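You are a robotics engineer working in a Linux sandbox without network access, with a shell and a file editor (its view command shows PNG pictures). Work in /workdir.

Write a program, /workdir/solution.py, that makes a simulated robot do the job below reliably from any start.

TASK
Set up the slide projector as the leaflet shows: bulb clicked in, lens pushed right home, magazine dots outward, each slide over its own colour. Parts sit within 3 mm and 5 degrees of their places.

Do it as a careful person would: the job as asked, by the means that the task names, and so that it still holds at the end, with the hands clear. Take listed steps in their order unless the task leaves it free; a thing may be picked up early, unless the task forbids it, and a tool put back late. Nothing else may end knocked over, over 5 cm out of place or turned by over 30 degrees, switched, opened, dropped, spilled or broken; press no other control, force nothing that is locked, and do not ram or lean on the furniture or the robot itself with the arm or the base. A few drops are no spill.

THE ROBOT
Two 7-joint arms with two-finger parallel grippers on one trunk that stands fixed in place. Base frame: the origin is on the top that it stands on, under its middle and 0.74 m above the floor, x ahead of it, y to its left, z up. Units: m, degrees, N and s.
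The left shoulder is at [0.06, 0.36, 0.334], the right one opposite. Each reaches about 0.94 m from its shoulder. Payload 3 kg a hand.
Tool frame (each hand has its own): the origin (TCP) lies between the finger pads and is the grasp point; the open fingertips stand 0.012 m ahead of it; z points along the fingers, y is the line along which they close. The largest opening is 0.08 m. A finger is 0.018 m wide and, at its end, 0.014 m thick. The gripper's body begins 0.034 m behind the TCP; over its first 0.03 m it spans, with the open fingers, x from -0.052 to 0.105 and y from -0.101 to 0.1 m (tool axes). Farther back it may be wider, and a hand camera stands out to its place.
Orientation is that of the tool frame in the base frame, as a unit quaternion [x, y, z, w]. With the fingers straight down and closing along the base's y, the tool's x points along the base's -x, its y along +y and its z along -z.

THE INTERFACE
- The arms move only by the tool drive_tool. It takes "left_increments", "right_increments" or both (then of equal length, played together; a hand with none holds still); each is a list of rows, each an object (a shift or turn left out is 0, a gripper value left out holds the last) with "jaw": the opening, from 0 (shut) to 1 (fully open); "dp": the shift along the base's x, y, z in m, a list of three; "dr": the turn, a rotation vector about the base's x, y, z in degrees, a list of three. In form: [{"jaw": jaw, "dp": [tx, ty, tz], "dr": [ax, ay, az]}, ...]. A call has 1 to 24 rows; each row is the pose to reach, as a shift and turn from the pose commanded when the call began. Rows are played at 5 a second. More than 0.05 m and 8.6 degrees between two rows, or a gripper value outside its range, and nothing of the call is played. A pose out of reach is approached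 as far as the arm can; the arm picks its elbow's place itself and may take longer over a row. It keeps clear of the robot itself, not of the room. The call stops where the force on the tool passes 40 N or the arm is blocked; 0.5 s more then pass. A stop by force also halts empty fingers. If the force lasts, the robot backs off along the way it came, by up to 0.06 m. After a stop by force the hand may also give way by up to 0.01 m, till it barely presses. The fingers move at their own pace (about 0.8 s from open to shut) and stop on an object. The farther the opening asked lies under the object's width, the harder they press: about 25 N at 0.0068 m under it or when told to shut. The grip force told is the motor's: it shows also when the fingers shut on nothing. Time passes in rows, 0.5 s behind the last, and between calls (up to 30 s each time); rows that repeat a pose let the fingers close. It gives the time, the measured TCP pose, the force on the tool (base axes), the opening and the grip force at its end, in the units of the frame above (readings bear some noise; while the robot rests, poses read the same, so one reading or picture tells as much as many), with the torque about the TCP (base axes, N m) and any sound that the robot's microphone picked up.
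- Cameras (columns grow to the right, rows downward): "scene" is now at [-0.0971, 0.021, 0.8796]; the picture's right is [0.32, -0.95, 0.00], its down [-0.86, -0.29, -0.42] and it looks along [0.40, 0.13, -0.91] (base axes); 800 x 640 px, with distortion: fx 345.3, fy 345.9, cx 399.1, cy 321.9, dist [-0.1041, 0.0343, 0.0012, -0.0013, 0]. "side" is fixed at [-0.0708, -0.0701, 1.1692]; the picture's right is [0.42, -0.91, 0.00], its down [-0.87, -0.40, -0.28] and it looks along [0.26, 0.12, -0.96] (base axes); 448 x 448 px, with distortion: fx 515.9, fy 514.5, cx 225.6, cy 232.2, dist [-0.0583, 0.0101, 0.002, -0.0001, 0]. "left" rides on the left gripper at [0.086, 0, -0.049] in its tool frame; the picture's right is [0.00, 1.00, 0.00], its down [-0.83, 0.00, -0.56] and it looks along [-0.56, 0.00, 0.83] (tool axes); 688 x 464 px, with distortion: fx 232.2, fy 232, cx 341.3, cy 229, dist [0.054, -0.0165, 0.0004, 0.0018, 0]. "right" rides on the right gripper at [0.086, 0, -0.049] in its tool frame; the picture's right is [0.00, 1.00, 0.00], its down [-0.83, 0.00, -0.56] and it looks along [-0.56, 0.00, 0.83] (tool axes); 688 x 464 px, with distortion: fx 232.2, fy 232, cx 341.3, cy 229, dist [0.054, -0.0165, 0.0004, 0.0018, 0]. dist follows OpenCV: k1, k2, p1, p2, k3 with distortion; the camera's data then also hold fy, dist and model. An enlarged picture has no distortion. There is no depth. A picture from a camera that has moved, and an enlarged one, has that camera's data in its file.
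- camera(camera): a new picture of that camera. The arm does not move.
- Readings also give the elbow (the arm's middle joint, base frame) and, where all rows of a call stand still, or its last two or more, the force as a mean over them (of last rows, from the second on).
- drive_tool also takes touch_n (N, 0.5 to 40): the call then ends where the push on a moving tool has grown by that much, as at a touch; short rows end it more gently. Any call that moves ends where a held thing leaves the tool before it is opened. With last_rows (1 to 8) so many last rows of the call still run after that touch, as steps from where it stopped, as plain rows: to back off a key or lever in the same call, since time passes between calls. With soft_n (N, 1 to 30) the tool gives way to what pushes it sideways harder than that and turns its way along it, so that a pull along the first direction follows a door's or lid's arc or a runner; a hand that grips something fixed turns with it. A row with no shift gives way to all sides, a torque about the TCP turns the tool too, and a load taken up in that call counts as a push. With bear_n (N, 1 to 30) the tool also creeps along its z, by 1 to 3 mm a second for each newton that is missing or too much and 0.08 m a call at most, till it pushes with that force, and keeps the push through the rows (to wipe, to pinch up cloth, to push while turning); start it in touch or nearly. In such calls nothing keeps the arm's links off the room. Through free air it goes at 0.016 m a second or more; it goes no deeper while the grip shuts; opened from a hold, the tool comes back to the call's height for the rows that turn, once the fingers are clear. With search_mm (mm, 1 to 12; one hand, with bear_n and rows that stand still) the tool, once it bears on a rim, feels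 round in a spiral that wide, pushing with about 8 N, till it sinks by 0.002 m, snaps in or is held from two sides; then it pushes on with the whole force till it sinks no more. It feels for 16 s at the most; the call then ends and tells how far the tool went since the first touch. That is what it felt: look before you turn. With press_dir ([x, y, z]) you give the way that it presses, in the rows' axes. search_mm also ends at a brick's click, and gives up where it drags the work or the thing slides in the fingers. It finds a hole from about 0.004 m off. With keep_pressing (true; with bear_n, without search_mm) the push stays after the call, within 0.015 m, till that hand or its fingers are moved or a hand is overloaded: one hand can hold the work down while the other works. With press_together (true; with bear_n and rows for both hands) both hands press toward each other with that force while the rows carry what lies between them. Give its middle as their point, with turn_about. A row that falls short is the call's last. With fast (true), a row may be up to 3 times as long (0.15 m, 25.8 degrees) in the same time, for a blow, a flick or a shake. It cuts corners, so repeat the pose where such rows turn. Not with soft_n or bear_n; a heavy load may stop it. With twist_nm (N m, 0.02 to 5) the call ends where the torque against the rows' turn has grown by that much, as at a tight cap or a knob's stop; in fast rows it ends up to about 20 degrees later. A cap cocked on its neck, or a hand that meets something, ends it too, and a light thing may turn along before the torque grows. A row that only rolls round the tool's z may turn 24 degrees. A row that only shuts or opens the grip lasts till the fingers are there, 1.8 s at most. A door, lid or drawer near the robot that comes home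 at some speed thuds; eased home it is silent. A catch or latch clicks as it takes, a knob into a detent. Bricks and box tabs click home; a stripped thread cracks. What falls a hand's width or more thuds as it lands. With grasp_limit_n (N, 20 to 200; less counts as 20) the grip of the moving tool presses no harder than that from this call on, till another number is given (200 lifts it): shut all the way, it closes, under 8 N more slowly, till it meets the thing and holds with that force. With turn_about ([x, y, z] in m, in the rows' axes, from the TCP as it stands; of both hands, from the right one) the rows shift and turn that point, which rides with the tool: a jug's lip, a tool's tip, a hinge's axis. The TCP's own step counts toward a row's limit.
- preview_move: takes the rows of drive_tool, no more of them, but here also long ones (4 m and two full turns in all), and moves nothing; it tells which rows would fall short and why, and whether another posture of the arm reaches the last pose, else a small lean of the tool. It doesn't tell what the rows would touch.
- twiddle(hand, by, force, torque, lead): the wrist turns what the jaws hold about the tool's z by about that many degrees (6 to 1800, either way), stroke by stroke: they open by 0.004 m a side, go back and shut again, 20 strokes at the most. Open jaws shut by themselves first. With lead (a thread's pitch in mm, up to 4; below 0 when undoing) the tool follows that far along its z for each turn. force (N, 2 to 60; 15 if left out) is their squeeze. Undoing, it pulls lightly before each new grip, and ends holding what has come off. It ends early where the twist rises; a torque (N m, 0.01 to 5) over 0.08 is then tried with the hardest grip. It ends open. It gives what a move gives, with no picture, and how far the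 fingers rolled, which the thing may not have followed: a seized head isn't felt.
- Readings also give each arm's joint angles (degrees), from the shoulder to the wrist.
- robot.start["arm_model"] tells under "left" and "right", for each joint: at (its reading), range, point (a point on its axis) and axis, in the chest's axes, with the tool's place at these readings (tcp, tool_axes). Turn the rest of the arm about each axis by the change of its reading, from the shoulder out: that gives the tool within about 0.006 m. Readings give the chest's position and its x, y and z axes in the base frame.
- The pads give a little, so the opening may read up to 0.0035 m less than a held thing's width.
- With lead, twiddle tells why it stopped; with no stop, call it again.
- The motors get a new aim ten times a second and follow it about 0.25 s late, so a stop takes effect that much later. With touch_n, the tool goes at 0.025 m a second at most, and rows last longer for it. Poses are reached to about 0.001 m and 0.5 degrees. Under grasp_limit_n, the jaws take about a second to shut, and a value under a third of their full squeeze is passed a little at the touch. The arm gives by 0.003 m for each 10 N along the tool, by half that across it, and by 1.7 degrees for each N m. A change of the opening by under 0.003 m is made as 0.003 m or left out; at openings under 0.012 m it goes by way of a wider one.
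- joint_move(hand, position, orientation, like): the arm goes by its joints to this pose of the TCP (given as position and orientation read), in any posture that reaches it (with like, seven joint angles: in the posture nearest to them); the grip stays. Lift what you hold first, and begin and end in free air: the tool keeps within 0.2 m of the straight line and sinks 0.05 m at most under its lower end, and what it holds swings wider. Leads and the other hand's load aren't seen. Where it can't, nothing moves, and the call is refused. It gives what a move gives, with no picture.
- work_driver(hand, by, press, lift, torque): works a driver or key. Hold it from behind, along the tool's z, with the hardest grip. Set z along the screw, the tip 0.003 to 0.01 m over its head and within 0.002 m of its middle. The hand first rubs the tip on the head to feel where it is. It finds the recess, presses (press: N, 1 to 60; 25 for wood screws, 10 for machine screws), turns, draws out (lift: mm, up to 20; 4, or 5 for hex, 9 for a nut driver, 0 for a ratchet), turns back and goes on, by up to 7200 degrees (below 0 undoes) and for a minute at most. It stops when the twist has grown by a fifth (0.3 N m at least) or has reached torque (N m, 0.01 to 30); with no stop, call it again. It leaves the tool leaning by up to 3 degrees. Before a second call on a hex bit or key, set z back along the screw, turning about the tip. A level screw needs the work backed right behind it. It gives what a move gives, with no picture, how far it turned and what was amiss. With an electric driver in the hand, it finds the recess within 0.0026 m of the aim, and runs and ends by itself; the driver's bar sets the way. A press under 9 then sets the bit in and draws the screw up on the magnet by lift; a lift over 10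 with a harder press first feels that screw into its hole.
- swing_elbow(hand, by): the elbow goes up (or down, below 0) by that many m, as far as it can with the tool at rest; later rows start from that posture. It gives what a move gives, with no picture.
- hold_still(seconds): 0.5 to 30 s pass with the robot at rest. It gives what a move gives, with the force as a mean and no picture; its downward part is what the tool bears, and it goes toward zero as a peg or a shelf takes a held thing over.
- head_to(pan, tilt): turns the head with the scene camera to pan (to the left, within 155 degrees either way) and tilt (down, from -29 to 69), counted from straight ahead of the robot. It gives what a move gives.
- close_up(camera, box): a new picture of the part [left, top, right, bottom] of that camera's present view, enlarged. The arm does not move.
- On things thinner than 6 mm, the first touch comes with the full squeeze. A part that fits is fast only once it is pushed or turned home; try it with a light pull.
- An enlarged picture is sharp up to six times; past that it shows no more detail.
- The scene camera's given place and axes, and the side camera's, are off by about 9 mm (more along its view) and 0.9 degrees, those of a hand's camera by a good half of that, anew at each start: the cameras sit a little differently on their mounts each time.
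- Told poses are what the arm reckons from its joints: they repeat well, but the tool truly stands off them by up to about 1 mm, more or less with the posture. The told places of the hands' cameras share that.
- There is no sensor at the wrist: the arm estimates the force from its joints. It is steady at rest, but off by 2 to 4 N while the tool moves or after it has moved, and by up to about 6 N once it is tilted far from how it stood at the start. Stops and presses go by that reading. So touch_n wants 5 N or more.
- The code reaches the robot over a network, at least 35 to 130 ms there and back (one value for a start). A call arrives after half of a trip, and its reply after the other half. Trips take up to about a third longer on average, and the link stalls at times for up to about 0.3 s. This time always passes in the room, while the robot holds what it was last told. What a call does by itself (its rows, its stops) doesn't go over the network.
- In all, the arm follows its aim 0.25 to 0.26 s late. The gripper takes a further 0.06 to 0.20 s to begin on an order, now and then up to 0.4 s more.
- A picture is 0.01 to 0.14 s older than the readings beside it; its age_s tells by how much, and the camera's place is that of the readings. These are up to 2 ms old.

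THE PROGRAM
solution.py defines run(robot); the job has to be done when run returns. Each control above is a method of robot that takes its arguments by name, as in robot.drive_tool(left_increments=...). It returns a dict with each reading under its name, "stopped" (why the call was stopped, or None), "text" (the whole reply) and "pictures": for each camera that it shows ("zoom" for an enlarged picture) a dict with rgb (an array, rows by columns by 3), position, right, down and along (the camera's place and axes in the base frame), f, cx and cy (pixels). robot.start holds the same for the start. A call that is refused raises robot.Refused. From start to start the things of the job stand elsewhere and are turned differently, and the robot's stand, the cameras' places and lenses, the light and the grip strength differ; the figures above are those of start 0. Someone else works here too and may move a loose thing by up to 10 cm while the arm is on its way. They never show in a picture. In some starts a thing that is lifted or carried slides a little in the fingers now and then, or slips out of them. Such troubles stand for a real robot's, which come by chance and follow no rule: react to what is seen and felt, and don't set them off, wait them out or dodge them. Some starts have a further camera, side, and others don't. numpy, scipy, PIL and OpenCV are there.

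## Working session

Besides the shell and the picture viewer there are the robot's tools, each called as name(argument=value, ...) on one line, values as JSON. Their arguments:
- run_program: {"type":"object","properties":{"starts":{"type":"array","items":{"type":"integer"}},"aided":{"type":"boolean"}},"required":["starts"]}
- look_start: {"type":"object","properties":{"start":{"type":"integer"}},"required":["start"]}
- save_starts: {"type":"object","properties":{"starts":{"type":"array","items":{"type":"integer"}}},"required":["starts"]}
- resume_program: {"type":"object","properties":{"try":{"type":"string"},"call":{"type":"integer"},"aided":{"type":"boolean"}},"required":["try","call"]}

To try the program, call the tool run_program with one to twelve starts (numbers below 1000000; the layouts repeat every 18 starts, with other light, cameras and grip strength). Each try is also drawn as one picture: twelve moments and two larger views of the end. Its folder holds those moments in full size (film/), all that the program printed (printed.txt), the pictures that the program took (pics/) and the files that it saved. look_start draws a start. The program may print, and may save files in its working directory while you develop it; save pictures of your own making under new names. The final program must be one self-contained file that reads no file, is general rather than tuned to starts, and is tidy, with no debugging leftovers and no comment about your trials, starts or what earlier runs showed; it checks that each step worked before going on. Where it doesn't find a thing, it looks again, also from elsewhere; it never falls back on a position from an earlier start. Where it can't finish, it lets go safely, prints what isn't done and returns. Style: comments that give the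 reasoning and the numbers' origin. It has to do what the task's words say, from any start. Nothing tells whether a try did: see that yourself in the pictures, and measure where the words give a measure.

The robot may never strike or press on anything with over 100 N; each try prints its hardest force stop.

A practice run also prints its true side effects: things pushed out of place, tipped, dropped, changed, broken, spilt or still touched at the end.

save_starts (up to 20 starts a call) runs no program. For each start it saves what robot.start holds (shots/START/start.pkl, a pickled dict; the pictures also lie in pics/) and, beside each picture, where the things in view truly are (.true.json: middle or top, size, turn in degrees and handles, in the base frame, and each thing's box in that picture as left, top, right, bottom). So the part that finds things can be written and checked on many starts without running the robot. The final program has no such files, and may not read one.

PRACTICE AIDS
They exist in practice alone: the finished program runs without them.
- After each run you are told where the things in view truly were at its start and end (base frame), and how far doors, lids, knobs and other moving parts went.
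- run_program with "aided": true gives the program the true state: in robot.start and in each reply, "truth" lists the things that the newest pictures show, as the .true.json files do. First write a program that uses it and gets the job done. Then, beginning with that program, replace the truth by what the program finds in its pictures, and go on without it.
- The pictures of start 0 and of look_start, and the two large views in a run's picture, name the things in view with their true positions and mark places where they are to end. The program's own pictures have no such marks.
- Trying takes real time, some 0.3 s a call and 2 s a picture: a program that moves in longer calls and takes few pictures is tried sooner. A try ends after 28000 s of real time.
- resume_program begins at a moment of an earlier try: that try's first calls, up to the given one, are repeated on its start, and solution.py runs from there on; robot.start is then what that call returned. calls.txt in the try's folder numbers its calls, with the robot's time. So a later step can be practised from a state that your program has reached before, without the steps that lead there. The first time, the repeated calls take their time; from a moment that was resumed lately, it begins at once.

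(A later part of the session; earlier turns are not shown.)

run_program(starts=[36,37,38,39,40,41,42,43,44], aided=true)

```text
start 36: the program ran to its end; ended at 28 s after 36 calls; force stops 0; side effects: none; picture: runs/018_start36/film.png
truly, at the start (base frame, m): slide projector middle [0.215, 0.152, 0.059], turned -6.0 degrees; condenser lens middle [0.21, 0.4, 0.03], turned -82.0 degrees; heat filter middle [0.216, 0.356, 0.03], turned -82.0 degrees; lamp house cover middle [0.343, 0.424, 0.048], turned -12.0 degrees; projection lens middle [0.347, -0.053, 0.028], turned -145.0 degrees; slide magazine middle [0.382, -0.212, 0.014], turned 105.0 degrees; red slide middle [0.189, -0.155, 0.029], turned -62.0 degrees; white slide middle [0.138, -0.06, 0.029], turned -62.0 degrees; blue slide middle [0.206, -0.187, 0.029], turned -62.0 degrees; yellow slide middle [0.155, -0.092, 0.029], turned -62.0 degrees; green slide middle [0.172, -0.124, 0.029], turned -62.0 degrees; projector bulb middle [0.315, 0.535, 0.014], turned 85.0 degrees; glass rack middle [0.213, 0.378, 0.01], turned -82.0 degrees; lamp block middle [0.21, 0.495, 0.01], turned -90.0 degrees; leaflet middle [0.595, 0.054, 0.133], turned -89.0 degrees
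truly, at the end (base frame, m): slide projector middle [0.215, 0.152, 0.059], turned -6.0 degrees; condenser lens middle [0.21, 0.4, 0.03], turned -82.0 degrees; heat filter middle [0.216, 0.356, 0.03], turned -82.0 degrees; lamp house cover middle [0.343, 0.424, 0.048], turned -12.0 degrees; projection lens middle [0.347, -0.053, 0.028], turned -145.0 degrees; slide magazine middle [0.382, -0.212, 0.014], turned 105.0 degrees; red slide middle [0.189, -0.155, 0.029], turned -62.0 degrees; white slide middle [0.138, -0.06, 0.029], turned -62.0 degrees; blue slide middle [0.206, -0.187, 0.029], turned -62.0 degrees; yellow slide middle [0.155, -0.092, 0.029], turned -62.0 degrees; green slide middle [0.172, -0.124, 0.029], turned -62.0 degrees; projector bulb middle [0.315, 0.535, 0.014], turned 85.0 degrees; lens cradle middle [0.368, -0.039, 0.008], turned -63.0 degrees; leaflet middle [0.595, 0.054, 0.133], turned -89.0 degrees; slide rack middle [0.172, -0.124, 0.009], turned -62.0 degrees

start 37: the program ran to its end; ended at 28 s after 36 calls; force stops 0; side effects: none; picture: runs/018_start37/film.png
truly, at the start (base frame, m): slide projector middle [0.288, 0.007, 0.059], turned -74.0 degrees; condenser lens middle [0.256, 0.244, 0.03], turned -93.0 degrees; heat filter middle [0.254, 0.2, 0.03], turned -93.0 degrees; lamp house cover middle [0.367, 0.328, 0.048], turned -89.0 degrees; projection lens middle [0.357, -0.192, 0.023], turned 94.0 degrees; slide magazine middle [0.385, -0.448, 0.014], turned 116.0 degrees; red slide middle [0.262, -0.343, 0.029], turned -71.0 degrees; white slide middle [0.226, -0.242, 0.029], turned -71.0 degrees; blue slide middle [0.274, -0.377, 0.029], turned -71.0 degrees; yellow slide middle [0.238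, -0.276, 0.029], turned -71.0 degrees; green slide middle [0.25, -0.31, 0.029], turned -71.0 degrees; projector bulb middle [0.176, 0.28, 0.014], turned 34.0 degrees; leaflet middle [0.588, -0.028, 0.133], turned -88.0 degrees; lens cradle middle [0.425, -0.225, 0.008], turned -90.0 degrees; slide rack middle [0.25, -0.31, 0.009], turned -71.0 degrees; glass rack middle [0.255, 0.222, 0.01], turned -93.0 degrees
truly, at the end (base frame, m): slide projector middle [0.288, 0.007, 0.059], turned -74.0 degrees; condenser lens middle [0.256, 0.244, 0.03], turned -93.0 degrees; heat filter middle [0.254, 0.2, 0.03], turned -93.0 degrees; lamp house cover middle [0.367, 0.328, 0.048], turned -89.0 degrees; projection lens middle [0.357, -0.192, 0.023], turned 94.0 degrees; slide magazine middle [0.385, -0.448, 0.014], turned 116.0 degrees; red slide middle [0.262, -0.343, 0.029], turned -71.0 degrees; white slide middle [0.226, -0.242, 0.029], turned -71.0 degrees; blue slide middle [0.274, -0.377, 0.029], turned -71.0 degrees; yellow slide middle [0.238, -0.276, 0.029], turned -71.0 degrees; green slide middle [0.25, -0.31, 0.029], turned -71.0 degrees; projector bulb middle [0.176, 0.28, 0.014], turned 34.0 degrees; leaflet middle [0.588, -0.028, 0.133], turned -88.0 degrees; lens cradle middle [0.425, -0.225, 0.008], turned -90.0 degrees; glass rack middle [0.255, 0.222, 0.01], turned -93.0 degrees; slide rack middle [0.25, -0.31, 0.009], turned -71.0 degrees

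start 38: the program ran to its end; ended at 27 s after 35 calls; force stops 0; side effects: none; picture: runs/018_start38/film.png
truly, at the start (base frame, m): slide projector middle [0.271, 0.219, 0.059], turned -100.0 degrees; condenser lens middle [0.188, 0.45, 0.03], turned -85.0 degrees; heat filter middle [0.193, 0.406, 0.03], turned -85.0 degrees; lamp house cover middle [0.405, 0.547, 0.048], turned 1.0 degrees; projection lens middle [0.458, 0.084, 0.023], turned 111.0 degrees; slide magazine middle [0.506, -0.188, 0.014], turned 43.0 degrees; red slide middle [0.167, -0.084, 0.029], turned -103.0 degrees; white slide middle [0.192, 0.021, 0.029], turned -103.0 degrees; blue slide middle [0.159, -0.119, 0.029], turned -103.0 degrees; yellow slide middle [0.184, -0.014, 0.029], turned -103.0 degrees; green slide middle [0.175, -0.049, 0.029], turned -103.0 degrees; leaflet middle [0.648, 0.183, 0.133], turned -90.0 degrees; lamp block middle [0.26, 0.545, 0.01], turned -90.0 degrees; glass rack middle [0.191, 0.428, 0.01], turned -85.0 degrees; lens cradle middle [0.425, -0.025, 0.008], turned -90.0 degrees
truly, at the end (base frame, m): slide projector middle [0.271, 0.219, 0.059], turned -100.0 degrees; condenser lens middle [0.188, 0.45, 0.03], turned -85.0 degrees; heat filter middle [0.193, 0.406, 0.03], turned -85.0 degrees; lamp house cover middle [0.405, 0.547, 0.048], turned 1.0 degrees; projection lens middle [0.458, 0.084, 0.023], turned 111.0 degrees; slide magazine middle [0.506, -0.188, 0.014], turned 43.0 degrees; red slide middle [0.167, -0.084, 0.029], turned -103.0 degrees; white slide middle [0.192, 0.021, 0.029], turned -103.0 degrees; blue slide middle [0.159, -0.119, 0.029], turned -103.0 degrees; yellow slide middle [0.184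, -0.014, 0.029], turned -103.0 degrees; green slide middle [0.175, -0.049, 0.029], turned -103.0 degrees; lens cradle middle [0.425, -0.025, 0.008], turned -90.0 degrees; slide rack middle [0.175, -0.049, 0.009], turned -103.0 degrees; leaflet middle [0.648, 0.183, 0.133], turned -90.0 degrees

start 39: the program ran to its end; ended at 28 s after 35 calls; force stops 0; side effects: none; picture: runs/018_start39/film.png
truly, at the start (base frame, m): slide projector middle [0.331, 0.11, 0.059], turned -107.0 degrees; condenser lens middle [0.188, 0.349, 0.03], turned -57.0 degrees; heat filter middle [0.211, 0.312, 0.03], turned -57.0 degrees; lamp house cover middle [0.44, 0.365, 0.048], turned 116.0 degrees; projection lens middle [0.363, -0.119, 0.028], turned 176.0 degrees; slide magazine middle [0.466, -0.329, 0.014], turned 71.0 degrees; red slide middle [0.209, -0.178, 0.029], turned -120.0 degrees; white slide middle [0.263, -0.084, 0.029], turned -120.0 degrees; blue slide middle [0.191, -0.209, 0.029], turned -120.0 degrees; yellow slide middle [0.245, -0.115, 0.029], turned -120.0 degrees; green slide middle [0.227, -0.147, 0.029], turned -120.0 degrees; projector bulb middle [0.336, 0.467, 0.014], turned -13.0 degrees; leaflet middle [0.641, 0.078, 0.133], turned -94.0 degrees; lamp block middle [0.271, 0.46, 0.01], turned -121.0 degrees; glass rack middle [0.2, 0.33, 0.01], turned -57.0 degrees
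truly, at the end (base frame, m): slide projector middle [0.331, 0.11, 0.059], turned -107.0 degrees; condenser lens middle [0.188, 0.349, 0.03], turned -57.0 degrees; heat filter middle [0.211, 0.312, 0.03], turned -57.0 degrees; lamp house cover middle [0.44, 0.365, 0.048], turned 116.0 degrees; projection lens middle [0.363, -0.119, 0.028], turned 176.0 degrees; slide magazine middle [0.466, -0.329, 0.014], turned 71.0 degrees; red slide middle [0.209, -0.178, 0.029], turned -120.0 degrees; white slide middle [0.263, -0.084, 0.029], turned -120.0 degrees; blue slide middle [0.191, -0.209, 0.029], turned -120.0 degrees; yellow slide middle [0.245, -0.115, 0.029], turned -120.0 degrees; green slide middle [0.227, -0.147, 0.029], turned -120.0 degrees; projector bulb middle [0.336, 0.467, 0.014], turned -13.0 degrees; lens cradle middle [0.399, -0.104, 0.008], turned -92.0 degrees; slide rack middle [0.227, -0.147, 0.009], turned -120.0 degrees; leaflet middle [0.641, 0.078, 0.133], turned -94.0 degrees

start 40: the program ran to its end; ended at 30 s after 35 calls; force stops 0; side effects: none; picture: runs/018_start40/film.png
truly, at the start (base frame, m): slide projector middle [0.2, 0.019, 0.059], turned 10.0 degrees; condenser lens middle [0.218, 0.247, 0.03], turned -104.0 degrees; heat filter middle [0.207, 0.204, 0.03], turned -104.0 degrees; lamp house cover middle [0.321, 0.271, 0.048], turned -89.0 degrees; projection lens middle [0.333, -0.193, 0.03], turned -79.0 degrees; slide magazine middle [0.459, -0.253, 0.014], turned -12.0 degrees; red slide middle [0.241, -0.255, 0.029], turned -73.0 degrees; white slide middle [0.209, -0.152, 0.029], turned -73.0 degrees; blue slide middle [0.251, -0.289, 0.029], turned -73.0 degrees; yellow slide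 middle [0.22, -0.186, 0.029], turned -73.0 degrees; green slide middle [0.23, -0.22, 0.029], turned -73.0 degrees; projector bulb middle [0.332, 0.445, 0.014], turned 127.0 degrees; leaflet middle [0.519, 0.062, 0.133], turned -90.0 degrees; lens cradle middle [0.334, -0.197, 0.008], turned -79.0 degrees; slide rack middle [0.23, -0.22, 0.009], turned -73.0 degrees
truly, at the end (base frame, m): slide projector middle [0.2, 0.019, 0.059], turned 10.0 degrees; condenser lens middle [0.218, 0.247, 0.03], turned -104.0 degrees; heat filter middle [0.207, 0.204, 0.03], turned -104.0 degrees; lamp house cover middle [0.321, 0.271, 0.048], turned -89.0 degrees; projection lens middle [0.333, -0.193, 0.03], turned -79.0 degrees; slide magazine middle [0.459, -0.253, 0.014], turned -12.0 degrees; red slide middle [0.241, -0.255, 0.029], turned -73.0 degrees; white slide middle [0.209, -0.152, 0.029], turned -73.0 degrees; blue slide middle [0.251, -0.289, 0.029], turned -73.0 degrees; yellow slide middle [0.22, -0.186, 0.029], turned -73.0 degrees; green slide middle [0.23, -0.22, 0.029], turned -73.0 degrees; projector bulb middle [0.332, 0.445, 0.014], turned 127.0 degrees; leaflet middle [0.519, 0.062, 0.133], turned -90.0 degrees; lens cradle middle [0.334, -0.197, 0.008], turned -79.0 degrees; slide rack middle [0.23, -0.22, 0.009], turned -73.0 degrees; glass rack middle [0.213, 0.226, 0.01], turned -104.0 degrees

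start 41: the program ran to its end; ended at 30 s after 35 calls; force stops 0; side effects: none; picture: runs/018_start41/film.png
truly, at the start (base frame, m): slide projector middle [0.253, -0.03, 0.059], turned 4.0 degrees; condenser lens middle [0.205, 0.252, 0.03], turned -115.0 degrees; heat filter middle [0.186, 0.213, 0.03], turned -115.0 degrees; lamp house cover middle [0.393, 0.203, 0.048], turned -77.0 degrees; projection lens middle [0.518, -0.281, 0.023], turned 64.0 degrees; slide magazine middle [0.409, -0.422, 0.014], turned -63.0 degrees; red slide middle [0.267, -0.294, 0.029], turned -93.0 degrees; white slide middle [0.272, -0.186, 0.029], turned -93.0 degrees; blue slide middle [0.266, -0.33, 0.029], turned -93.0 degrees; yellow slide middle [0.271, -0.222, 0.029], turned -93.0 degrees; green slide middle [0.269, -0.258, 0.029], turned -93.0 degrees; projector bulb middle [0.39, 0.378, 0.014], turned 172.0 degrees; leaflet middle [0.627, 0.027, 0.133], turned -95.0 degrees; lens cradle middle [0.425, -0.225, 0.008], turned -90.0 degrees; slide rack middle [0.269, -0.258, 0.009], turned -93.0 degrees
truly, at the end (base frame, m): slide projector middle [0.253, -0.03, 0.059], turned 4.0 degrees; condenser lens middle [0.205, 0.252, 0.03], turned -115.0 degrees; heat filter middle [0.186, 0.213, 0.03], turned -115.0 degrees; lamp house cover middle [0.393, 0.203, 0.048], turned -77.0 degrees; projection lens middle [0.518, -0.281, 0.023], turned 64.0 degrees; slide magazine middle [0.409, -0.422, 0.014], turned -63.0 degrees; red slide middle [0.267, -0.294, 0.029], turned -93.0 degrees; white slide middle [0.272, -0.186, 0.029], turned -93.0 degrees; blue slide middle [0.266, -0.33, 0.029], turned -93.0 degrees; yellow slide middle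 [0.271, -0.222, 0.029], turned -93.0 degrees; green slide middle [0.269, -0.258, 0.029], turned -93.0 degrees; projector bulb middle [0.39, 0.378, 0.014], turned 172.0 degrees; leaflet middle [0.627, 0.027, 0.133], turned -95.0 degrees; lens cradle middle [0.425, -0.225, 0.008], turned -90.0 degrees; slide rack middle [0.269, -0.258, 0.009], turned -93.0 degrees; glass rack middle [0.195, 0.232, 0.01], turned -115.0 degrees

start 42: the program ran to its end; ended at 30 s after 36 calls; force stops 0; side effects: none; picture: runs/018_start42/film.png
truly, at the start (base frame, m): slide projector middle [0.309, -0.217, 0.059], turned -93.0 degrees; condenser lens middle [0.18, 0.016, 0.03], turned -108.0 degrees; heat filter middle [0.167, -0.026, 0.03], turned -108.0 degrees; lamp house cover middle [0.373, 0.08, 0.048], turned 81.0 degrees; projection lens middle [0.5, -0.444, 0.023], turned 91.0 degrees; slide magazine middle [0.448, -0.571, 0.014], turned 59.0 degrees; red slide middle [0.271, -0.519, 0.029], turned -85.0 degrees; white slide middle [0.261, -0.412, 0.029], turned -85.0 degrees; blue slide middle [0.275, -0.555, 0.029], turned -85.0 degrees; yellow slide middle [0.265, -0.448, 0.029], turned -85.0 degrees; green slide middle [0.268, -0.483, 0.029], turned -85.0 degrees; projector bulb middle [0.111, 0.185, 0.014], turned -165.0 degrees; leaflet middle [0.611, -0.172, 0.133], turned -88.0 degrees; lens cradle middle [0.425, -0.425, 0.008], turned -90.0 degrees; slide rack middle [0.268, -0.483, 0.009], turned -85.0 degrees
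truly, at the end (base frame, m): slide projector middle [0.309, -0.217, 0.059], turned -93.0 degrees; condenser lens middle [0.18, 0.016, 0.03], turned -108.0 degrees; heat filter middle [0.167, -0.026, 0.03], turned -108.0 degrees; lamp house cover middle [0.373, 0.08, 0.048], turned 81.0 degrees; projection lens middle [0.5, -0.444, 0.023], turned 91.0 degrees; slide magazine middle [0.448, -0.571, 0.014], turned 59.0 degrees; red slide middle [0.271, -0.519, 0.029], turned -85.0 degrees; white slide middle [0.261, -0.412, 0.029], turned -85.0 degrees; blue slide middle [0.275, -0.555, 0.029], turned -85.0 degrees; yellow slide middle [0.265, -0.448, 0.029], turned -85.0 degrees; green slide middle [0.268, -0.483, 0.029], turned -85.0 degrees; projector bulb middle [0.111, 0.185, 0.014], turned -165.0 degrees; glass rack middle [0.173, -0.005, 0.01], turned -108.0 degrees; lamp block middle [0.26, 0.145, 0.01], turned -90.0 degrees; slide rack middle [0.268, -0.483, 0.009], turned -85.0 degrees; leaflet middle [0.611, -0.172, 0.133], turned -88.0 degrees

start 43: the program ran to its end; ended at 31 s after 36 calls; force stops 0; side effects: none; picture: runs/018_start43/film.png
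truly, at the start (base frame, m): slide projector middle [0.233, 0.094, 0.059], turned -25.0 degrees; condenser lens middle [0.298, 0.364, 0.03], turned -112.0 degrees; heat filter middle [0.281, 0.323, 0.03], turned -112.0 degrees; lamp house cover middle [0.445, 0.424, 0.048], turned -27.0 degrees; projection lens middle [0.328, -0.139, 0.03], turned -113.0 degrees; slide magazine middle [0.326, -0.308, 0.014], turned -147.0 degrees; red slide middle [0.177, -0.232, 0.029], turned -77.0 degrees; white slide middle [0.152, -0.126, 0.029], turned -77.0 degrees; blue slide middle [0.185, -0.267, 0.029], turned -77.0 degrees; yellow slide middle [0.161, -0.161, 0.029], turned -77.0 degrees; green slide middle [0.169, -0.197, 0.029], turned -77.0 degrees; projector bulb middle [0.035, 0.508, 0.014], turned -17.0 degrees; leaflet middle [0.531, 0.091, 0.133], turned -96.0 degrees; glass rack middle [0.29, 0.344, 0.01], turned -112.0 degrees; lens cradle middle [0.326, -0.143, 0.008], turned -113.0 degrees
truly, at the end (base frame, m): slide projector middle [0.233, 0.094, 0.059], turned -25.0 degrees; condenser lens middle [0.298, 0.364, 0.03], turned -112.0 degrees; heat filter middle [0.281, 0.323, 0.03], turned -112.0 degrees; lamp house cover middle [0.445, 0.424, 0.048], turned -27.0 degrees; projection lens middle [0.328, -0.139, 0.03], turned -113.0 degrees; slide magazine middle [0.326, -0.308, 0.014], turned -147.0 degrees; red slide middle [0.177, -0.232, 0.029], turned -77.0 degrees; white slide middle [0.152, -0.126, 0.029], turned -77.0 degrees; blue slide middle [0.185, -0.267, 0.029], turned -77.0 degrees; yellow slide middle [0.161, -0.161, 0.029], turned -77.0 degrees; green slide middle [0.169, -0.197, 0.029], turned -77.0 degrees; leaflet middle [0.531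, 0.091, 0.133], turned -96.0 degrees; lens cradle middle [0.326, -0.143, 0.008], turned -113.0 degrees; slide rack middle [0.169, -0.197, 0.009], turned -77.0 degrees

start 44: the program ran to its end; ended at 28 s after 35 calls; force stops 0; side effects: none; picture: runs/018_start44/film.png
truly, at the start (base frame, m): slide projector middle [0.287, 0.183, 0.059], turned -8.0 degrees; condenser lens middle [0.257, 0.405, 0.03], turned -57.0 degrees; heat filter middle [0.281, 0.368, 0.03], turned -57.0 degrees; lamp house cover middle [0.412, 0.446, 0.048], turned -62.0 degrees; projection lens middle [0.463, -0.007, 0.03], turned -93.0 degrees; slide magazine middle [0.388, -0.141, 0.014], turned 21.0 degrees; red slide middle [0.25, -0.096, 0.029], turned -62.0 degrees; white slide middle [0.199, 0.0, 0.029], turned -62.0 degrees; blue slide middle [0.267, -0.128, 0.029], turned -62.0 degrees; yellow slide middle [0.216, -0.032, 0.029], turned -62.0 degrees; green slide middle [0.233, -0.064, 0.029], turned -62.0 degrees; projector bulb middle [0.136, 0.537, 0.014], turned 153.0 degrees; leaflet middle [0.631, 0.257, 0.133], turned -92.0 degrees; lens cradle middle [0.463, -0.011, 0.008], turned -93.0 degrees; glass rack middle [0.269, 0.387, 0.01], turned -57.0 degrees; lamp block middle [0.26, 0.545, 0.01], turned -90.0 degrees
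truly, at the end (base frame, m): slide projector middle [0.287, 0.183, 0.059], turned -8.0 degrees; condenser lens middle [0.257, 0.405, 0.03], turned -57.0 degrees; heat filter middle [0.281, 0.368, 0.03], turned -57.0 degrees; lamp house cover middle [0.412, 0.446, 0.048], turned -62.0 degrees; projection lens middle [0.463, -0.007, 0.03], turned -93.0 degrees; slide magazine middle [0.388, -0.141, 0.014], turned 21.0 degrees; red slide middle [0.25, -0.096, 0.029], turned -62.0 degrees; white slide middle [0.199, 0.0, 0.029], turned -62.0 degrees; blue slide middle [0.267, -0.128, 0.029], turned -62.0 degrees; yellow slide middle [0.216, -0.032, 0.029], turned -62.0 degrees; green slide middle [0.233, -0.064, 0.029], turned -62.0 degrees; projector bulb middle [0.136, 0.537, 0.014], turned 153.0 degrees; slide rack middle [0.233, -0.064, 0.009], turned -62.0 degrees; lens cradle middle [0.463, -0.011, 0.008], turned -93.0 degrees
```

```bash
cd /workdir && ls && wc -l src/* && cat build.py
```

```text
a.py
az.json
ba.py
build.py
dev.py
devtail.py
dump.py
ex.py
m_fing.py
m_parts.py
m_proj.pkl
m_proj.py
m_proj2.pkl
m_proj2.py
measure.py
mont.py
mounts.pkl
pics
rect.py
runs
s1
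s2
shots
show.py
solution.py
src
st5.py
start0
summ.py
t2.py
t3.py
t4.py
t5.py
t6.py
t7.py
t8.py
t9.py
t_kin.py
t_plan.py
v
x1.py
x2.py
x3.py
x4.py
x5.py
x6.py
x7.py
  267 src/edges.py
   10 src/head.py
  178 src/job.py
  152 src/kin.py
   86 src/kit.py
  126 src/parts.py
  163 src/plan.py
  147 src/rig.py
  267 src/room.py
 1396 total
import sys,json,glob
mods='head kin room edges parts rig kit plan job'.split()
src=''.join(open(f'src/{m}.py').read() for m in mods)
AZ=json.load(open('az.json'))
def load(s):
    th={}
    for k in range(s%18,60,18):
        for f in glob.glob(f'shots/{k}/pics/*.true.json'):
            for t in json.load(open(f))['things']: th[t['name']]={k:t[k] for k in ('name','centre','size','yaw','tilt')}
    if 'projector bulb' in th: th['projector bulb']['azimuth']=AZ.get(str(s),0)
    return th
for tail in sys.argv[1:]:
    src+=open(tail).read().replace('%LAYOUT%',repr({s:load(s) for s in range(18)}))
open('solution.py','w').write(src)
```

```bash
cd /workdir && cat src/head.py src/kin.py src/room.py
```

```text
import itertools
from collections import namedtuple

import cv2
import numpy as np
from scipy import ndimage
from scipy.spatial import ConvexHull
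from scipy.spatial.transform import Rotation


# ---------------------------------------------------------------- small geometry
SIGNS = np.array(list(itertools.product((-1, 1), repeat=3)))  # the corners of a cube


def unit(v):
    v = np.asarray(v, float)
    return v / np.linalg.norm(v, axis=-1, keepdims=True)


def pose(p=(0, 0, 0), rot=None):
    """A 4 x 4 pose from a place and a rotation matrix."""
    T = np.eye(4)
    T[:3, 3] = p
    if rot is not None:
        T[:3, :3] = rot
    return T


def turn(axis, degrees):
    """A pose that only turns about x, y or z."""
    return pose(rot=Rotation.from_euler(axis, degrees, degrees=True).as_matrix())


def shift(x=0.0, y=0.0, z=0.0):
    return pose((x, y, z))


def twist(v):
    """The pose for a shift v[:3] and a rotation vector v[3:] (radians)."""
    return pose(v[:3], Rotation.from_rotvec(v[3:]).as_matrix())


def inv(T):
    return pose(-T[:3, :3].T @ T[:3, 3], T[:3, :3].T)


def squared(T):
    """The pose with its axes set at true right angles again; rounding errors would grow otherwise."""
    return pose(T[:3, 3], Rotation.from_matrix(T[:3, :3]).as_matrix())


def apply(T, points):
    return np.asarray(points) @ T[:3, :3].T + T[:3, 3]


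def apart(A, B):
    """Distance (m) and angle (degrees) between two poses."""
    return (np.linalg.norm(A[:3, 3] - B[:3, 3]),
            np.degrees(Rotation.from_matrix(A[:3, :3].T @ B[:3, :3]).magnitude()))


def between(A, B, s):
    """The pose at the share s of the straight way from A to B."""
    v = Rotation.from_matrix(B[:3, :3] @ A[:3, :3].T).as_rotvec()
    return pose(A[:3, 3] + s * (B[:3, 3] - A[:3, 3]), Rotation.from_rotvec(s * v).as_matrix() @ A[:3, :3])


def yaw_of(T):
    return np.degrees(np.arctan2(T[1, 0], T[0, 0]))


# ---------------------------------------------------------------- the arms' kinematics
# Link table (a, d, alpha in degrees; Craig's convention), as the axes of arm_model give it.
LINKS = [(0, 0.334, 0), (0, 0, -90), (0, 0.316, 90), (0.0825, 0, 90), (-0.0825, 0.384, -90), (0, 0, 90),
         (0.088, 0, 90)]
TOOL_LENGTH = 0.207  # from the sixth axis to the TCP, along the seventh
ANGLE_ZERO = np.array([0, 0, 0, 0, 0, 180, 0.0])
ANGLE_SIGN = {"right": np.array([1, 1, 1, -1, 1, -1, 1.0]), "left": np.array([-1, 1, -1, -1, -1, -1, -1.0])}
LOW = np.array([-164, -99, -164, 6, -164, -33, -209.0])
HIGH = np.array([164, 99, 164, 174, 164, 179, 119.0])
FOOT = {"left": np.array([0.06, 0.36, 0.0]), "right": np.array([0.06, -0.36, 0.0])}
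OTHER = {"left": "right", "right": "left"}
FLANGE = shift(z=TOOL_LENGTH) @ turn("z", 180)


def link_frames(hand, angles):
    """Frames of the seven links and of the tool, (n, 8, 4, 4), for n rows of joint readings."""
    q = np.radians(np.atleast_2d(angles) * ANGLE_SIGN[hand] + ANGLE_ZERO)
    out = np.zeros((len(q), 8, 4, 4))
    T = pose(FOOT[hand])
    for i, (a, d, alpha) in enumerate(LINKS):
        c, s = np.cos(q[:, i]), np.sin(q[:, i])
        ca, sa = np.cos(np.radians(alpha)), np.sin(np.radians(alpha))
        A = np.zeros((len(q), 4, 4))
        A[:, 0, 0], A[:, 0, 1], A[:, 0, 3] = c, -s, a
        A[:, 1, 0], A[:, 1, 1], A[:, 1, 2], A[:, 1, 3] = s * ca, c * ca, -sa, -sa * d
        A[:, 2, 0], A[:, 2, 1], A[:, 2, 2], A[:, 2, 3] = s * sa, c * sa, ca, ca * d
        A[:, 3, 3] = 1
        T = out[:, i] = T @ A
    out[:, 7] = T @ FLANGE
    return out


def tool_pose(hand, angles):
    return link_frames(hand, angles)[0, 7]


def postures(hand, T, step=4.0):
    """All joint readings that put the tool at T, in closed form for a grid of the last joint's angle."""
    a7 = np.arange(LOW[6] + 1, HIGH[6], step)
    q7 = np.radians(a7 * ANGLE_SIGN[hand][6])
    F7 = T @ inv(FLANGE)
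    z7 = F7[:3, 2]
    x6 = np.outer(np.cos(q7), F7[:3, 0]) - np.outer(np.sin(q7), F7[:3, 1])
    y6 = -z7
    z6 = np.cross(x6, y6)
    w = F7[:3, 3] - LINKS[6][0] * x6 - FOOT[hand] - [0, 0, LINKS[0][1]]  # shoulder to wrist
    upper, fore, offset = LINKS[2][1], LINKS[4][1], LINKS[3][0]
    l1, l2 = np.hypot(upper, offset), np.hypot(fore, offset)
    reach = np.linalg.norm(w, axis=1)
    with np.errstate(invalid="ignore", divide="ignore"):
        inner = np.arccos((l1 ** 2 + l2 ** 2 - reach ** 2) / (2 * l1 * l2))
        q4 = inner - np.pi - np.arctan2(offset, upper) - np.arctan2(offset, fore)
        # The wrist seen from the shoulder, in the fourth link's plane: along its x and along the forearm.
        wx = -offset + offset * np.cos(q4) + upper * np.sin(q4)
        wy = fore - offset * np.sin(q4) + upper * np.cos(q4)
        u, v = (w * x6).sum(1), w @ y6
        phase, swing = np.arctan2(u, v), np.arccos(wy / np.hypot(u, v))
        found = []
        for branch in (1, -1):
            q6 = (phase + branch * swing + np.pi / 2) % (2 * np.pi) - np.pi / 2
            z5 = np.sin(q6)[:, None] * x6 + np.cos(q6)[:, None] * y6
            x5 = np.cos(q6)[:, None] * x6 - np.sin(q6)[:, None] * y6
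            x4 = (w - wy[:, None] * z5) / wx[:, None]
            z4 = np.cross(x4, z5)
            q5 = np.arctan2(-(x5 * z4).sum(1), (x5 * x4).sum(1))
            x3 = np.cos(q4)[:, None] * x4 - np.sin(q4)[:, None] * z5
            z3 = np.sin(q4)[:, None] * x4 + np.cos(q4)[:, None] * z5
            for side in (1, -1):
                q2 = side * np.arccos(np.clip(z3[:, 2], -1, 1))
                q1 = np.arctan2(side * z3[:, 1], side * z3[:, 0])
                z2 = np.stack([-np.sin(q1), np.cos(q1), 0 * q1], 1)
                q3 = np.arctan2((x3 * z2).sum(1), (x3 * np.cross(z2, z3)).sum(1))
                q = np.degrees(np.stack([q1, q2, q3, q4, q5, q6, q7], 1))
                found.append((q - ANGLE_ZERO) * ANGLE_SIGN[hand])
        found = np.vstack(found)
        return found[((found > LOW) & (found < HIGH)).all(1)]


def follow(hand, angles, T):
    """Where the least joint motion takes each posture when the tool goes to T; NaN where it doesn't get there."""
    angles = np.array(angles, float, ndmin=2)
    for _ in range(7):
        F = link_frames(hand, angles)
        axes, tool = F[:, :7, :3, 2] * ANGLE_SIGN[hand][:, None], F[:, 7]
        J = np.concatenate([np.cross(axes, tool[:, None, :3, 3] - F[:, :7, :3, 3]), axes], -1)
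        error = np.hstack([T[:3, 3] - tool[:, :3, 3],
                           Rotation.from_matrix(T[:3, :3] @ tool[:, :3, :3].transpose(0, 2, 1)).as_rotvec()])
        step = J @ np.linalg.solve(J.transpose(0, 2, 1) @ J + 1e-5 * np.eye(6), error[..., None])
        angles += np.clip(np.degrees(step[..., 0]), -20, 20)
    angles[np.abs(error).max(1) > 0.001] = np.nan
    return angles


# ---------------------------------------------------------------- what may collide
def box(x0, x1, y0, y1, z0, z1):
    """A box from its limits in mm, as (pose, half sizes in m)."""
    low, high = np.array([x0, y0, z0]) / 1000, np.array([x1, y1, z1]) / 1000
    return pose((low + high) / 2), np.abs(high - low) / 2


def placed(T, boxes):
    return [(T @ B, half) for B, half in boxes]


def stacked(boxes):
    return np.array([B for B, _ in boxes]), np.array([half for _, half in boxes])


def chain(*balls):
    """Balls (x, y, z, radius in mm) strung 35 mm apart at most along the given ones."""
    balls = np.array(balls, float)
    out = [balls[:1]]
    for a, b in zip(balls, balls[1:]):
        n = int(np.ceil(np.linalg.norm(b[:3] - a[:3]) / 35))
        out.append(a + np.arange(1, n + 1)[:, None] / n * (b - a))
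    return np.vstack(out) / 1000


# The arm's hull, link by link in the frames of link_frames, measured in pictures of the arm.
LINK_BALLS = [chain((0, 0, -170, 58), (0, -25, -85, 60), (0, -72, 0, 60)),
              chain((0, 0, 72, 60), (0, -85, 25, 60), (0, -170, 0, 58)),
              chain((0, 0, -115, 58), (10, 10, -60, 60), (82, 55, 0, 58)),
              chain((0, 0, 55, 58), (-72, 60, 10, 60), (-82, 110, 0, 58)),
              chain((0, 0, -245, 58), (0, 12, -195, 58), (0, 72, -130, 36), (0, 88, -60, 36), (0, 76, 0, 54)),
              chain((0, 0, 5, 54), (88, 28, 0, 54), (88, -15, 0, 48)),
              chain((0, 0, 72, 47))]
BALLS = np.vstack(LINK_BALLS)
BALL_LINK = np.concatenate([np.full(len(b), i) for i, b in enumerate(LINK_BALLS)])
# What stands still of the robot: the arms' feet, and the head's pole with its plate.
FEET_BALLS = np.vstack([chain((0, 0, 0, 72), (0, 0, 50, 68), (0, 0, 141, 56)) + np.append(foot, 0) for foot in FOOT.values()])
FRAME_BALLS = np.vstack([FEET_BALLS, chain((0, 0, 15, 58)), chain((-12, 0, 100, 28), (-150, 0, 950, 34))])
FEET_BOXES = [part for foot in FOOT.values() for part in placed(pose(foot), [
    box(-140, 40, -92, 92, 0, 14), box(-130, 25, -66, 66, 0, 75), box(-110, 0, -48, 48, 0, 110)])]
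FRAME_BOXES = FEET_BOXES + [box(-130, 72, -30, 30, 40, 105)]
FOOT_MARGIN = 0.03  # the arms' own control keeps a hand about this far from a foot, as preview_move tells
# Body, rear block, camera, its bracket and the wrist's handle, in the tool frame.
HAND_BOXES = [box(-22, 22, -102, 102, -112, -34), box(-53, -22, -46, 46, -86, -44), box(72, 106, -15, 15, -82, -41),
              box(22, 80, -8, 8, -102, -64), box(-30, 30, -95, 95, -148, -112)]


def hand_boxes(width):
    """The hand with its fingers at this opening (m); a finger's shank bends outward behind the pad."""
    w = width * 500
    return HAND_BOXES + [box(-x, x, s * (w + y0), s * (w + y1), z0, z1) for s in (1, -1) for x, y0, y1, z0, z1
                         in ((9, 0, 14.4, -6, 12), (9.5, 8, 21, -15, -6), (10.5, 10, 27, -34, -15))]


HAND_PARTS = len(hand_boxes(0))  # in a hull, the boxes after these are the load's


def arm_balls(frames):
    """Centres of the hull's balls, (n, balls, 3)."""
    F = frames[:, BALL_LINK]
    return np.einsum("nbij,bj->nbi", F[..., :3, :3], BALLS[:, :3]) + F[..., :3, 3]


def ball_gap(centres, radii, others):
    """Least gap between moving balls (n, b, 3) and balls (x, y, z, r), which are fixed or move too."""
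    others = np.broadcast_to(others, (len(centres),) + others.shape[-2:])
    d2 = ((centres ** 2).sum(-1)[:, :, None] + (others[..., :3] ** 2).sum(-1)[:, None]
          - 2 * centres @ others[..., :3].transpose(0, 2, 1))
    return (np.sqrt(np.maximum(d2, 0)) - radii[:, None] - others[:, None, :, 3]).min((1, 2))


def ball_box_gap(centres, radii, frames, halves):
    """Least gap between balls (n or 1, b, 3) and boxes (n or 1, k, 4, 4)."""
    local = (centres[:, None] - frames[:, :, None, :3, 3]) @ frames[:, :, :3, :3]
    out = np.abs(local) - halves[:, None]
    depth = np.minimum(np.maximum(np.maximum(out[..., 0], out[..., 1]), out[..., 2]), 0)
    out = np.maximum(out, 0)
    return (np.sqrt(np.einsum("nkbi,nkbi->nkb", out, out)) + depth - radii).min((1, 2))


def box_gap(moving, moving_halves, fixed, fixed_halves, enough=0.06):
    """Least gap between moving boxes (n, k, 4, 4) and fixed ones, by separating axes, told up to `enough`."""
    offset = np.einsum("mji,nkmj->nkmi", fixed[:, :3, :3], moving[:, :, None, :3, 3] - fixed[:, :3, 3])
    rough = (np.linalg.norm(np.maximum(np.abs(offset) - fixed_halves, 0), axis=-1)
             - np.linalg.norm(moving_halves, axis=1)[:, None])
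    n, k, m = np.nonzero(rough < enough)
    gap = np.full(len(moving), enough)
    if len(n):
        t, a, b = offset[n, k, m], fixed_halves[m], moving_halves[k]
        C = fixed[m, :3, :3].transpose(0, 2, 1) @ moving[n, k, :3, :3]
        A = np.abs(C)
        best = np.maximum((np.abs(t) - a - np.einsum("pij,pj->pi", A, b)).max(1),
                          (np.abs(np.einsum("pi,pij->pj", t, C)) - b - np.einsum("pi,pij->pj", a, A)).max(1))
        i1, i2 = [1, 2, 0], [2, 0, 1]
        across = (np.abs(t[:, i2, None] * C[:, i1] - t[:, i1, None] * C[:, i2])
                  - a[:, i1, None] * A[:, i2] - a[:, i2, None] * A[:, i1]
                  - b[:, None, i1] * A[:, :, i2] - b[:, None, i2] * A[:, :, i1])
        length = np.sqrt(np.maximum(1 - C ** 2, 1e-9))
        best = np.maximum(best, np.where(length > 0.1, across / length, -1).max((1, 2)))
        np.minimum.at(gap, n, best)
    return gap


def corners(boxes):
    """The eight corners of each box, in one list."""
    return np.vstack([apply(T, SIGNS * half) for T, half in boxes])


class Space:
    """The room, the robot's frame and the resting arm, as one moving arm meets them."""

    def __init__(self, hand, boxes, other_angles, other_boxes):
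        self.hand = hand
        self.room = stacked(FRAME_BOXES + list(boxes))
        frames = link_frames(OTHER[hand], other_angles)
        self.fixed = np.vstack([FRAME_BALLS, np.column_stack([arm_balls(frames)[0], BALLS[:, 3]])])
        self.other_tool = stacked(placed(frames[0, 7], other_boxes))

    def tool_gap(self, tools, hull):
        """Gap to the room's things, and height over the table, of the hand's boxes at tool poses (n, 4, 4)."""
        boxes, halves = stacked(hull)
        boxes = tools[:, None] @ boxes
        low = (boxes[..., 2, 3] - (np.abs(boxes[..., 2, :3]) * halves).sum(-1)).min(1)
        gap = np.minimum(box_gap(boxes, halves, *self.room),
                         ball_box_gap(FRAME_BALLS[None, :, :3], FRAME_BALLS[:, 3], boxes, halves))
        boxes, halves = boxes[:, :HAND_PARTS], halves[:HAND_PARTS]
        feet = np.minimum(box_gap(boxes, halves, *stacked(FEET_BOXES), 0.06 + FOOT_MARGIN),
                          ball_box_gap(FEET_BALLS[None, :, :3], FEET_BALLS[:, 3], boxes, halves))
        return np.minimum(gap, feet - FOOT_MARGIN), low

    def link_gaps(self, angles, hull):
        """Gap of the links to the room, and of the arm and hand to the robot's two arms."""
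        frames = link_frames(self.hand, angles)
        centres, radii = arm_balls(frames), BALLS[:, 3]
        boxes, halves = stacked(hull)
        boxes = frames[:, 7, None] @ boxes
        far, inner, fore = BALL_LINK >= 2, BALL_LINK <= 3, BALL_LINK == 4
        outer = np.arange(len(BALLS)) >= np.argmax(fore) + 3  # the forearm's root always lies near the upper arm
        room = np.minimum(ball_box_gap(centres[:, far], radii[far], self.room[0][None], self.room[1]),
                          (centres[:, far, 2] - radii[far]).min(1))
        own = np.concatenate([centres, np.broadcast_to(radii[:, None], centres.shape[:2] + (1,))], -1)
        other = self.fixed[len(FRAME_BALLS):]
        robot = np.min([ball_gap(centres[:, far], radii[far], self.fixed),
                        ball_gap(centres[:, outer], radii[outer], own[:, BALL_LINK <= 1]),
                        ball_box_gap(centres[:, far], radii[far], self.other_tool[0][None], self.other_tool[1]),
                        ball_box_gap(other[None, :, :3], other[:, 3], boxes, halves),
                        ball_box_gap(centres[:, inner], radii[inner], boxes, halves),
                        # The hand's corner may come near the forearm beside it; the joints' ranges allow for that.
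                        ball_box_gap(centres[:, fore], radii[fore], boxes, halves) + 0.015], 0)
        return room, robot

    def gaps(self, angles, hull):
        """For each posture the least gap to the room and to the robot."""
        room, robot = self.link_gaps(angles, hull)
        tools = link_frames(self.hand, angles)[:, 7]
        boxes, halves = stacked(hull)
        return np.array([np.min([room, *self.tool_gap(tools, hull)], 0),
                         np.minimum(robot, box_gap(tools[:, None] @ boxes, halves, *self.other_tool))])

    def best_posture(self, ways, hull, near=None, limit=np.inf):
        """The cheapest of several ways for the tool, and the posture to begin it in: (cost, index, angles).

        A way is (cost, tool poses). A posture costs for its twist, for joints near their limits and for narrow
        gaps, all along the way. The index is None if no way costs less than the limit.
        """
        found = []
        for index, (cost, poses) in enumerate(ways):
            start = postures(self.hand, poses[-1]) if cost < limit else []
            if not len(start):
                continue
            line = [start[np.argsort(strain(start))[:40:2]]]
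            for T in poses[-2::-1]:
                ahead = follow(self.hand, line[-1], T)
                line = [q[np.isfinite(ahead[:, 0])] for q in line + [ahead]]
                if not len(line[0]):
                    break
            line = np.stack(line[::-1], 1)
            costs = cost + strain(line).max(1) + (np.abs(np.diff(line, axis=1)).max((1, 2), initial=0) / 50) ** 2
            if near is not None:
                costs += np.abs(line[:, 0] - near).max(1) / 150
            found += [(c, index, q) for c, q in zip(costs, line) if c < limit]
        found.sort(key=lambda entry: entry[0])
        best = (limit, None, None)
        for first in range(0, min(len(found), 240), 12):
            batch = [entry for entry in found[first:first + 12] if entry[0] < best[0]]
            if not batch:
                break
            gaps = np.array(self.link_gaps(np.vstack([line[[0, -1]] for _, _, line in batch]), hull))
            for (cost, index, line), (room, robot) in zip(batch, gaps.reshape(2, -1, 2).min(2).T):
                cost += narrowness(room, 0.012, 0.05) + narrowness(robot, 0.013, 0.045)
                if cost < best[0]:
                    best = (cost, index, line[0])
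        return best

    def route(self, start, goal, hull):
        """Corners of a way in joint space that keeps clear (less so only near an end that isn't), or None."""
        ends = np.array([start, goal])
        end_gaps = self.gaps(ends, hull)

        def free(a, b):
            line = a + np.linspace(0, 1, int(np.abs(b - a).max() / 3) + 2)[:, None] * (b - a)
            # From each end's own gap, the demand grows by half a millimetre for each degree travelled.
            away = np.abs(line[:, None] - ends).max(-1) * 0.0005
            need = np.minimum((end_gaps[:, None] - 0.002 + away).min(-1), [[0.03], [0.02]])
            return all((self.gaps(line[i], hull) >= need[:, i]).all() for i in (np.s_[::-5], np.s_[:]))

        def shortened(way):
            kept, i = [], 0
            while i < len(way) - 1:
                i = next(j for j in range(len(way) - 1, i, -1) if j == i + 1 or free(way[i], way[j]))
                kept.append(way[i])
            return kept

        if free(start, goal):
            return [goal]
        # Grow a tree from each end. Their first branches go straight up, which mostly does it.
        trees = [([start], [-1]), ([goal], [-1])]
        for nodes, parents in trees:
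            for _ in range(3):
                above = follow(self.hand, nodes[-1], shift(z=0.06) @ tool_pose(self.hand, nodes[-1]))[0]
                if ((above > LOW + 3) & (above < HIGH - 3)).all() and free(nodes[-1], above):
                    parents.append(len(nodes) - 1)
                    nodes.append(above)
        pairs = sorted(itertools.product(range(len(trees[0][0])), range(len(trees[1][0]))), key=sum)[1:]
        rng = np.random.default_rng(0)
        for attempt in range(800):
            if not pairs:
                side = attempt % 2
                (nodes, parents), (far_nodes, _) = trees[side], trees[1 - side]
                centre = start + rng.random() * (goal - start)
                aim = centre + rng.random() * (EASY - centre) + rng.normal(size=7) * (15 + attempt * 0.1)
                aim = np.clip(aim, LOW + 6, HIGH - 6)
                i = int(np.argmin(np.linalg.norm(np.array(nodes) - aim, axis=1)))
                new = nodes[i] + (aim - nodes[i]) * min(1, rng.uniform(15, 60) / np.abs(aim - nodes[i]).max())
                if not free(nodes[i], new):
                    continue
                nodes.append(new)
                parents.append(i)
                j = int(np.argmin(np.linalg.norm(np.array(far_nodes) - new, axis=1)))
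                pairs = [(j, len(nodes) - 1) if side else (len(nodes) - 1, j)]
            pair = pairs.pop(0)
            if free(trees[0][0][pair[0]], trees[1][0][pair[1]]):
                halves = []
                for (nodes, parents), i in zip(trees, pair):
                    halves.append([nodes[i]])
                    while parents[i] >= 0:
                        i = parents[i]
                        halves[-1].append(nodes[i])
                return shortened(halves[0][::-1] + halves[1])
        return None


EASY = np.array([0, -15, 0, 125, 0, 70, -45.0])  # elbow up, wrist straight, the last joint in mid range


def strain(angles):
    """What a posture costs: its twist from the easy one, and joints within 25 degrees of a limit."""
    margin = np.minimum(angles - LOW, HIGH - angles) - [0, 15, 0, 4, 0, 0, 0]  # it won't fold back tighter than this
    cost = (((angles - EASY) / [110, 120, 70, 200, 70, 150, 300]) ** 2 + (np.maximum(25 - margin, 0) / 13) ** 2).sum(-1)
    return np.where(margin.min(-1) < 3, np.inf, cost)


def narrowness(gap, least, ample):
    """What a gap costs: nothing if it is ample, 3 if it is the least that will do."""
    return np.inf if gap < least else 3 * (max(ample - gap, 0) / (ample - least)) ** 2
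```

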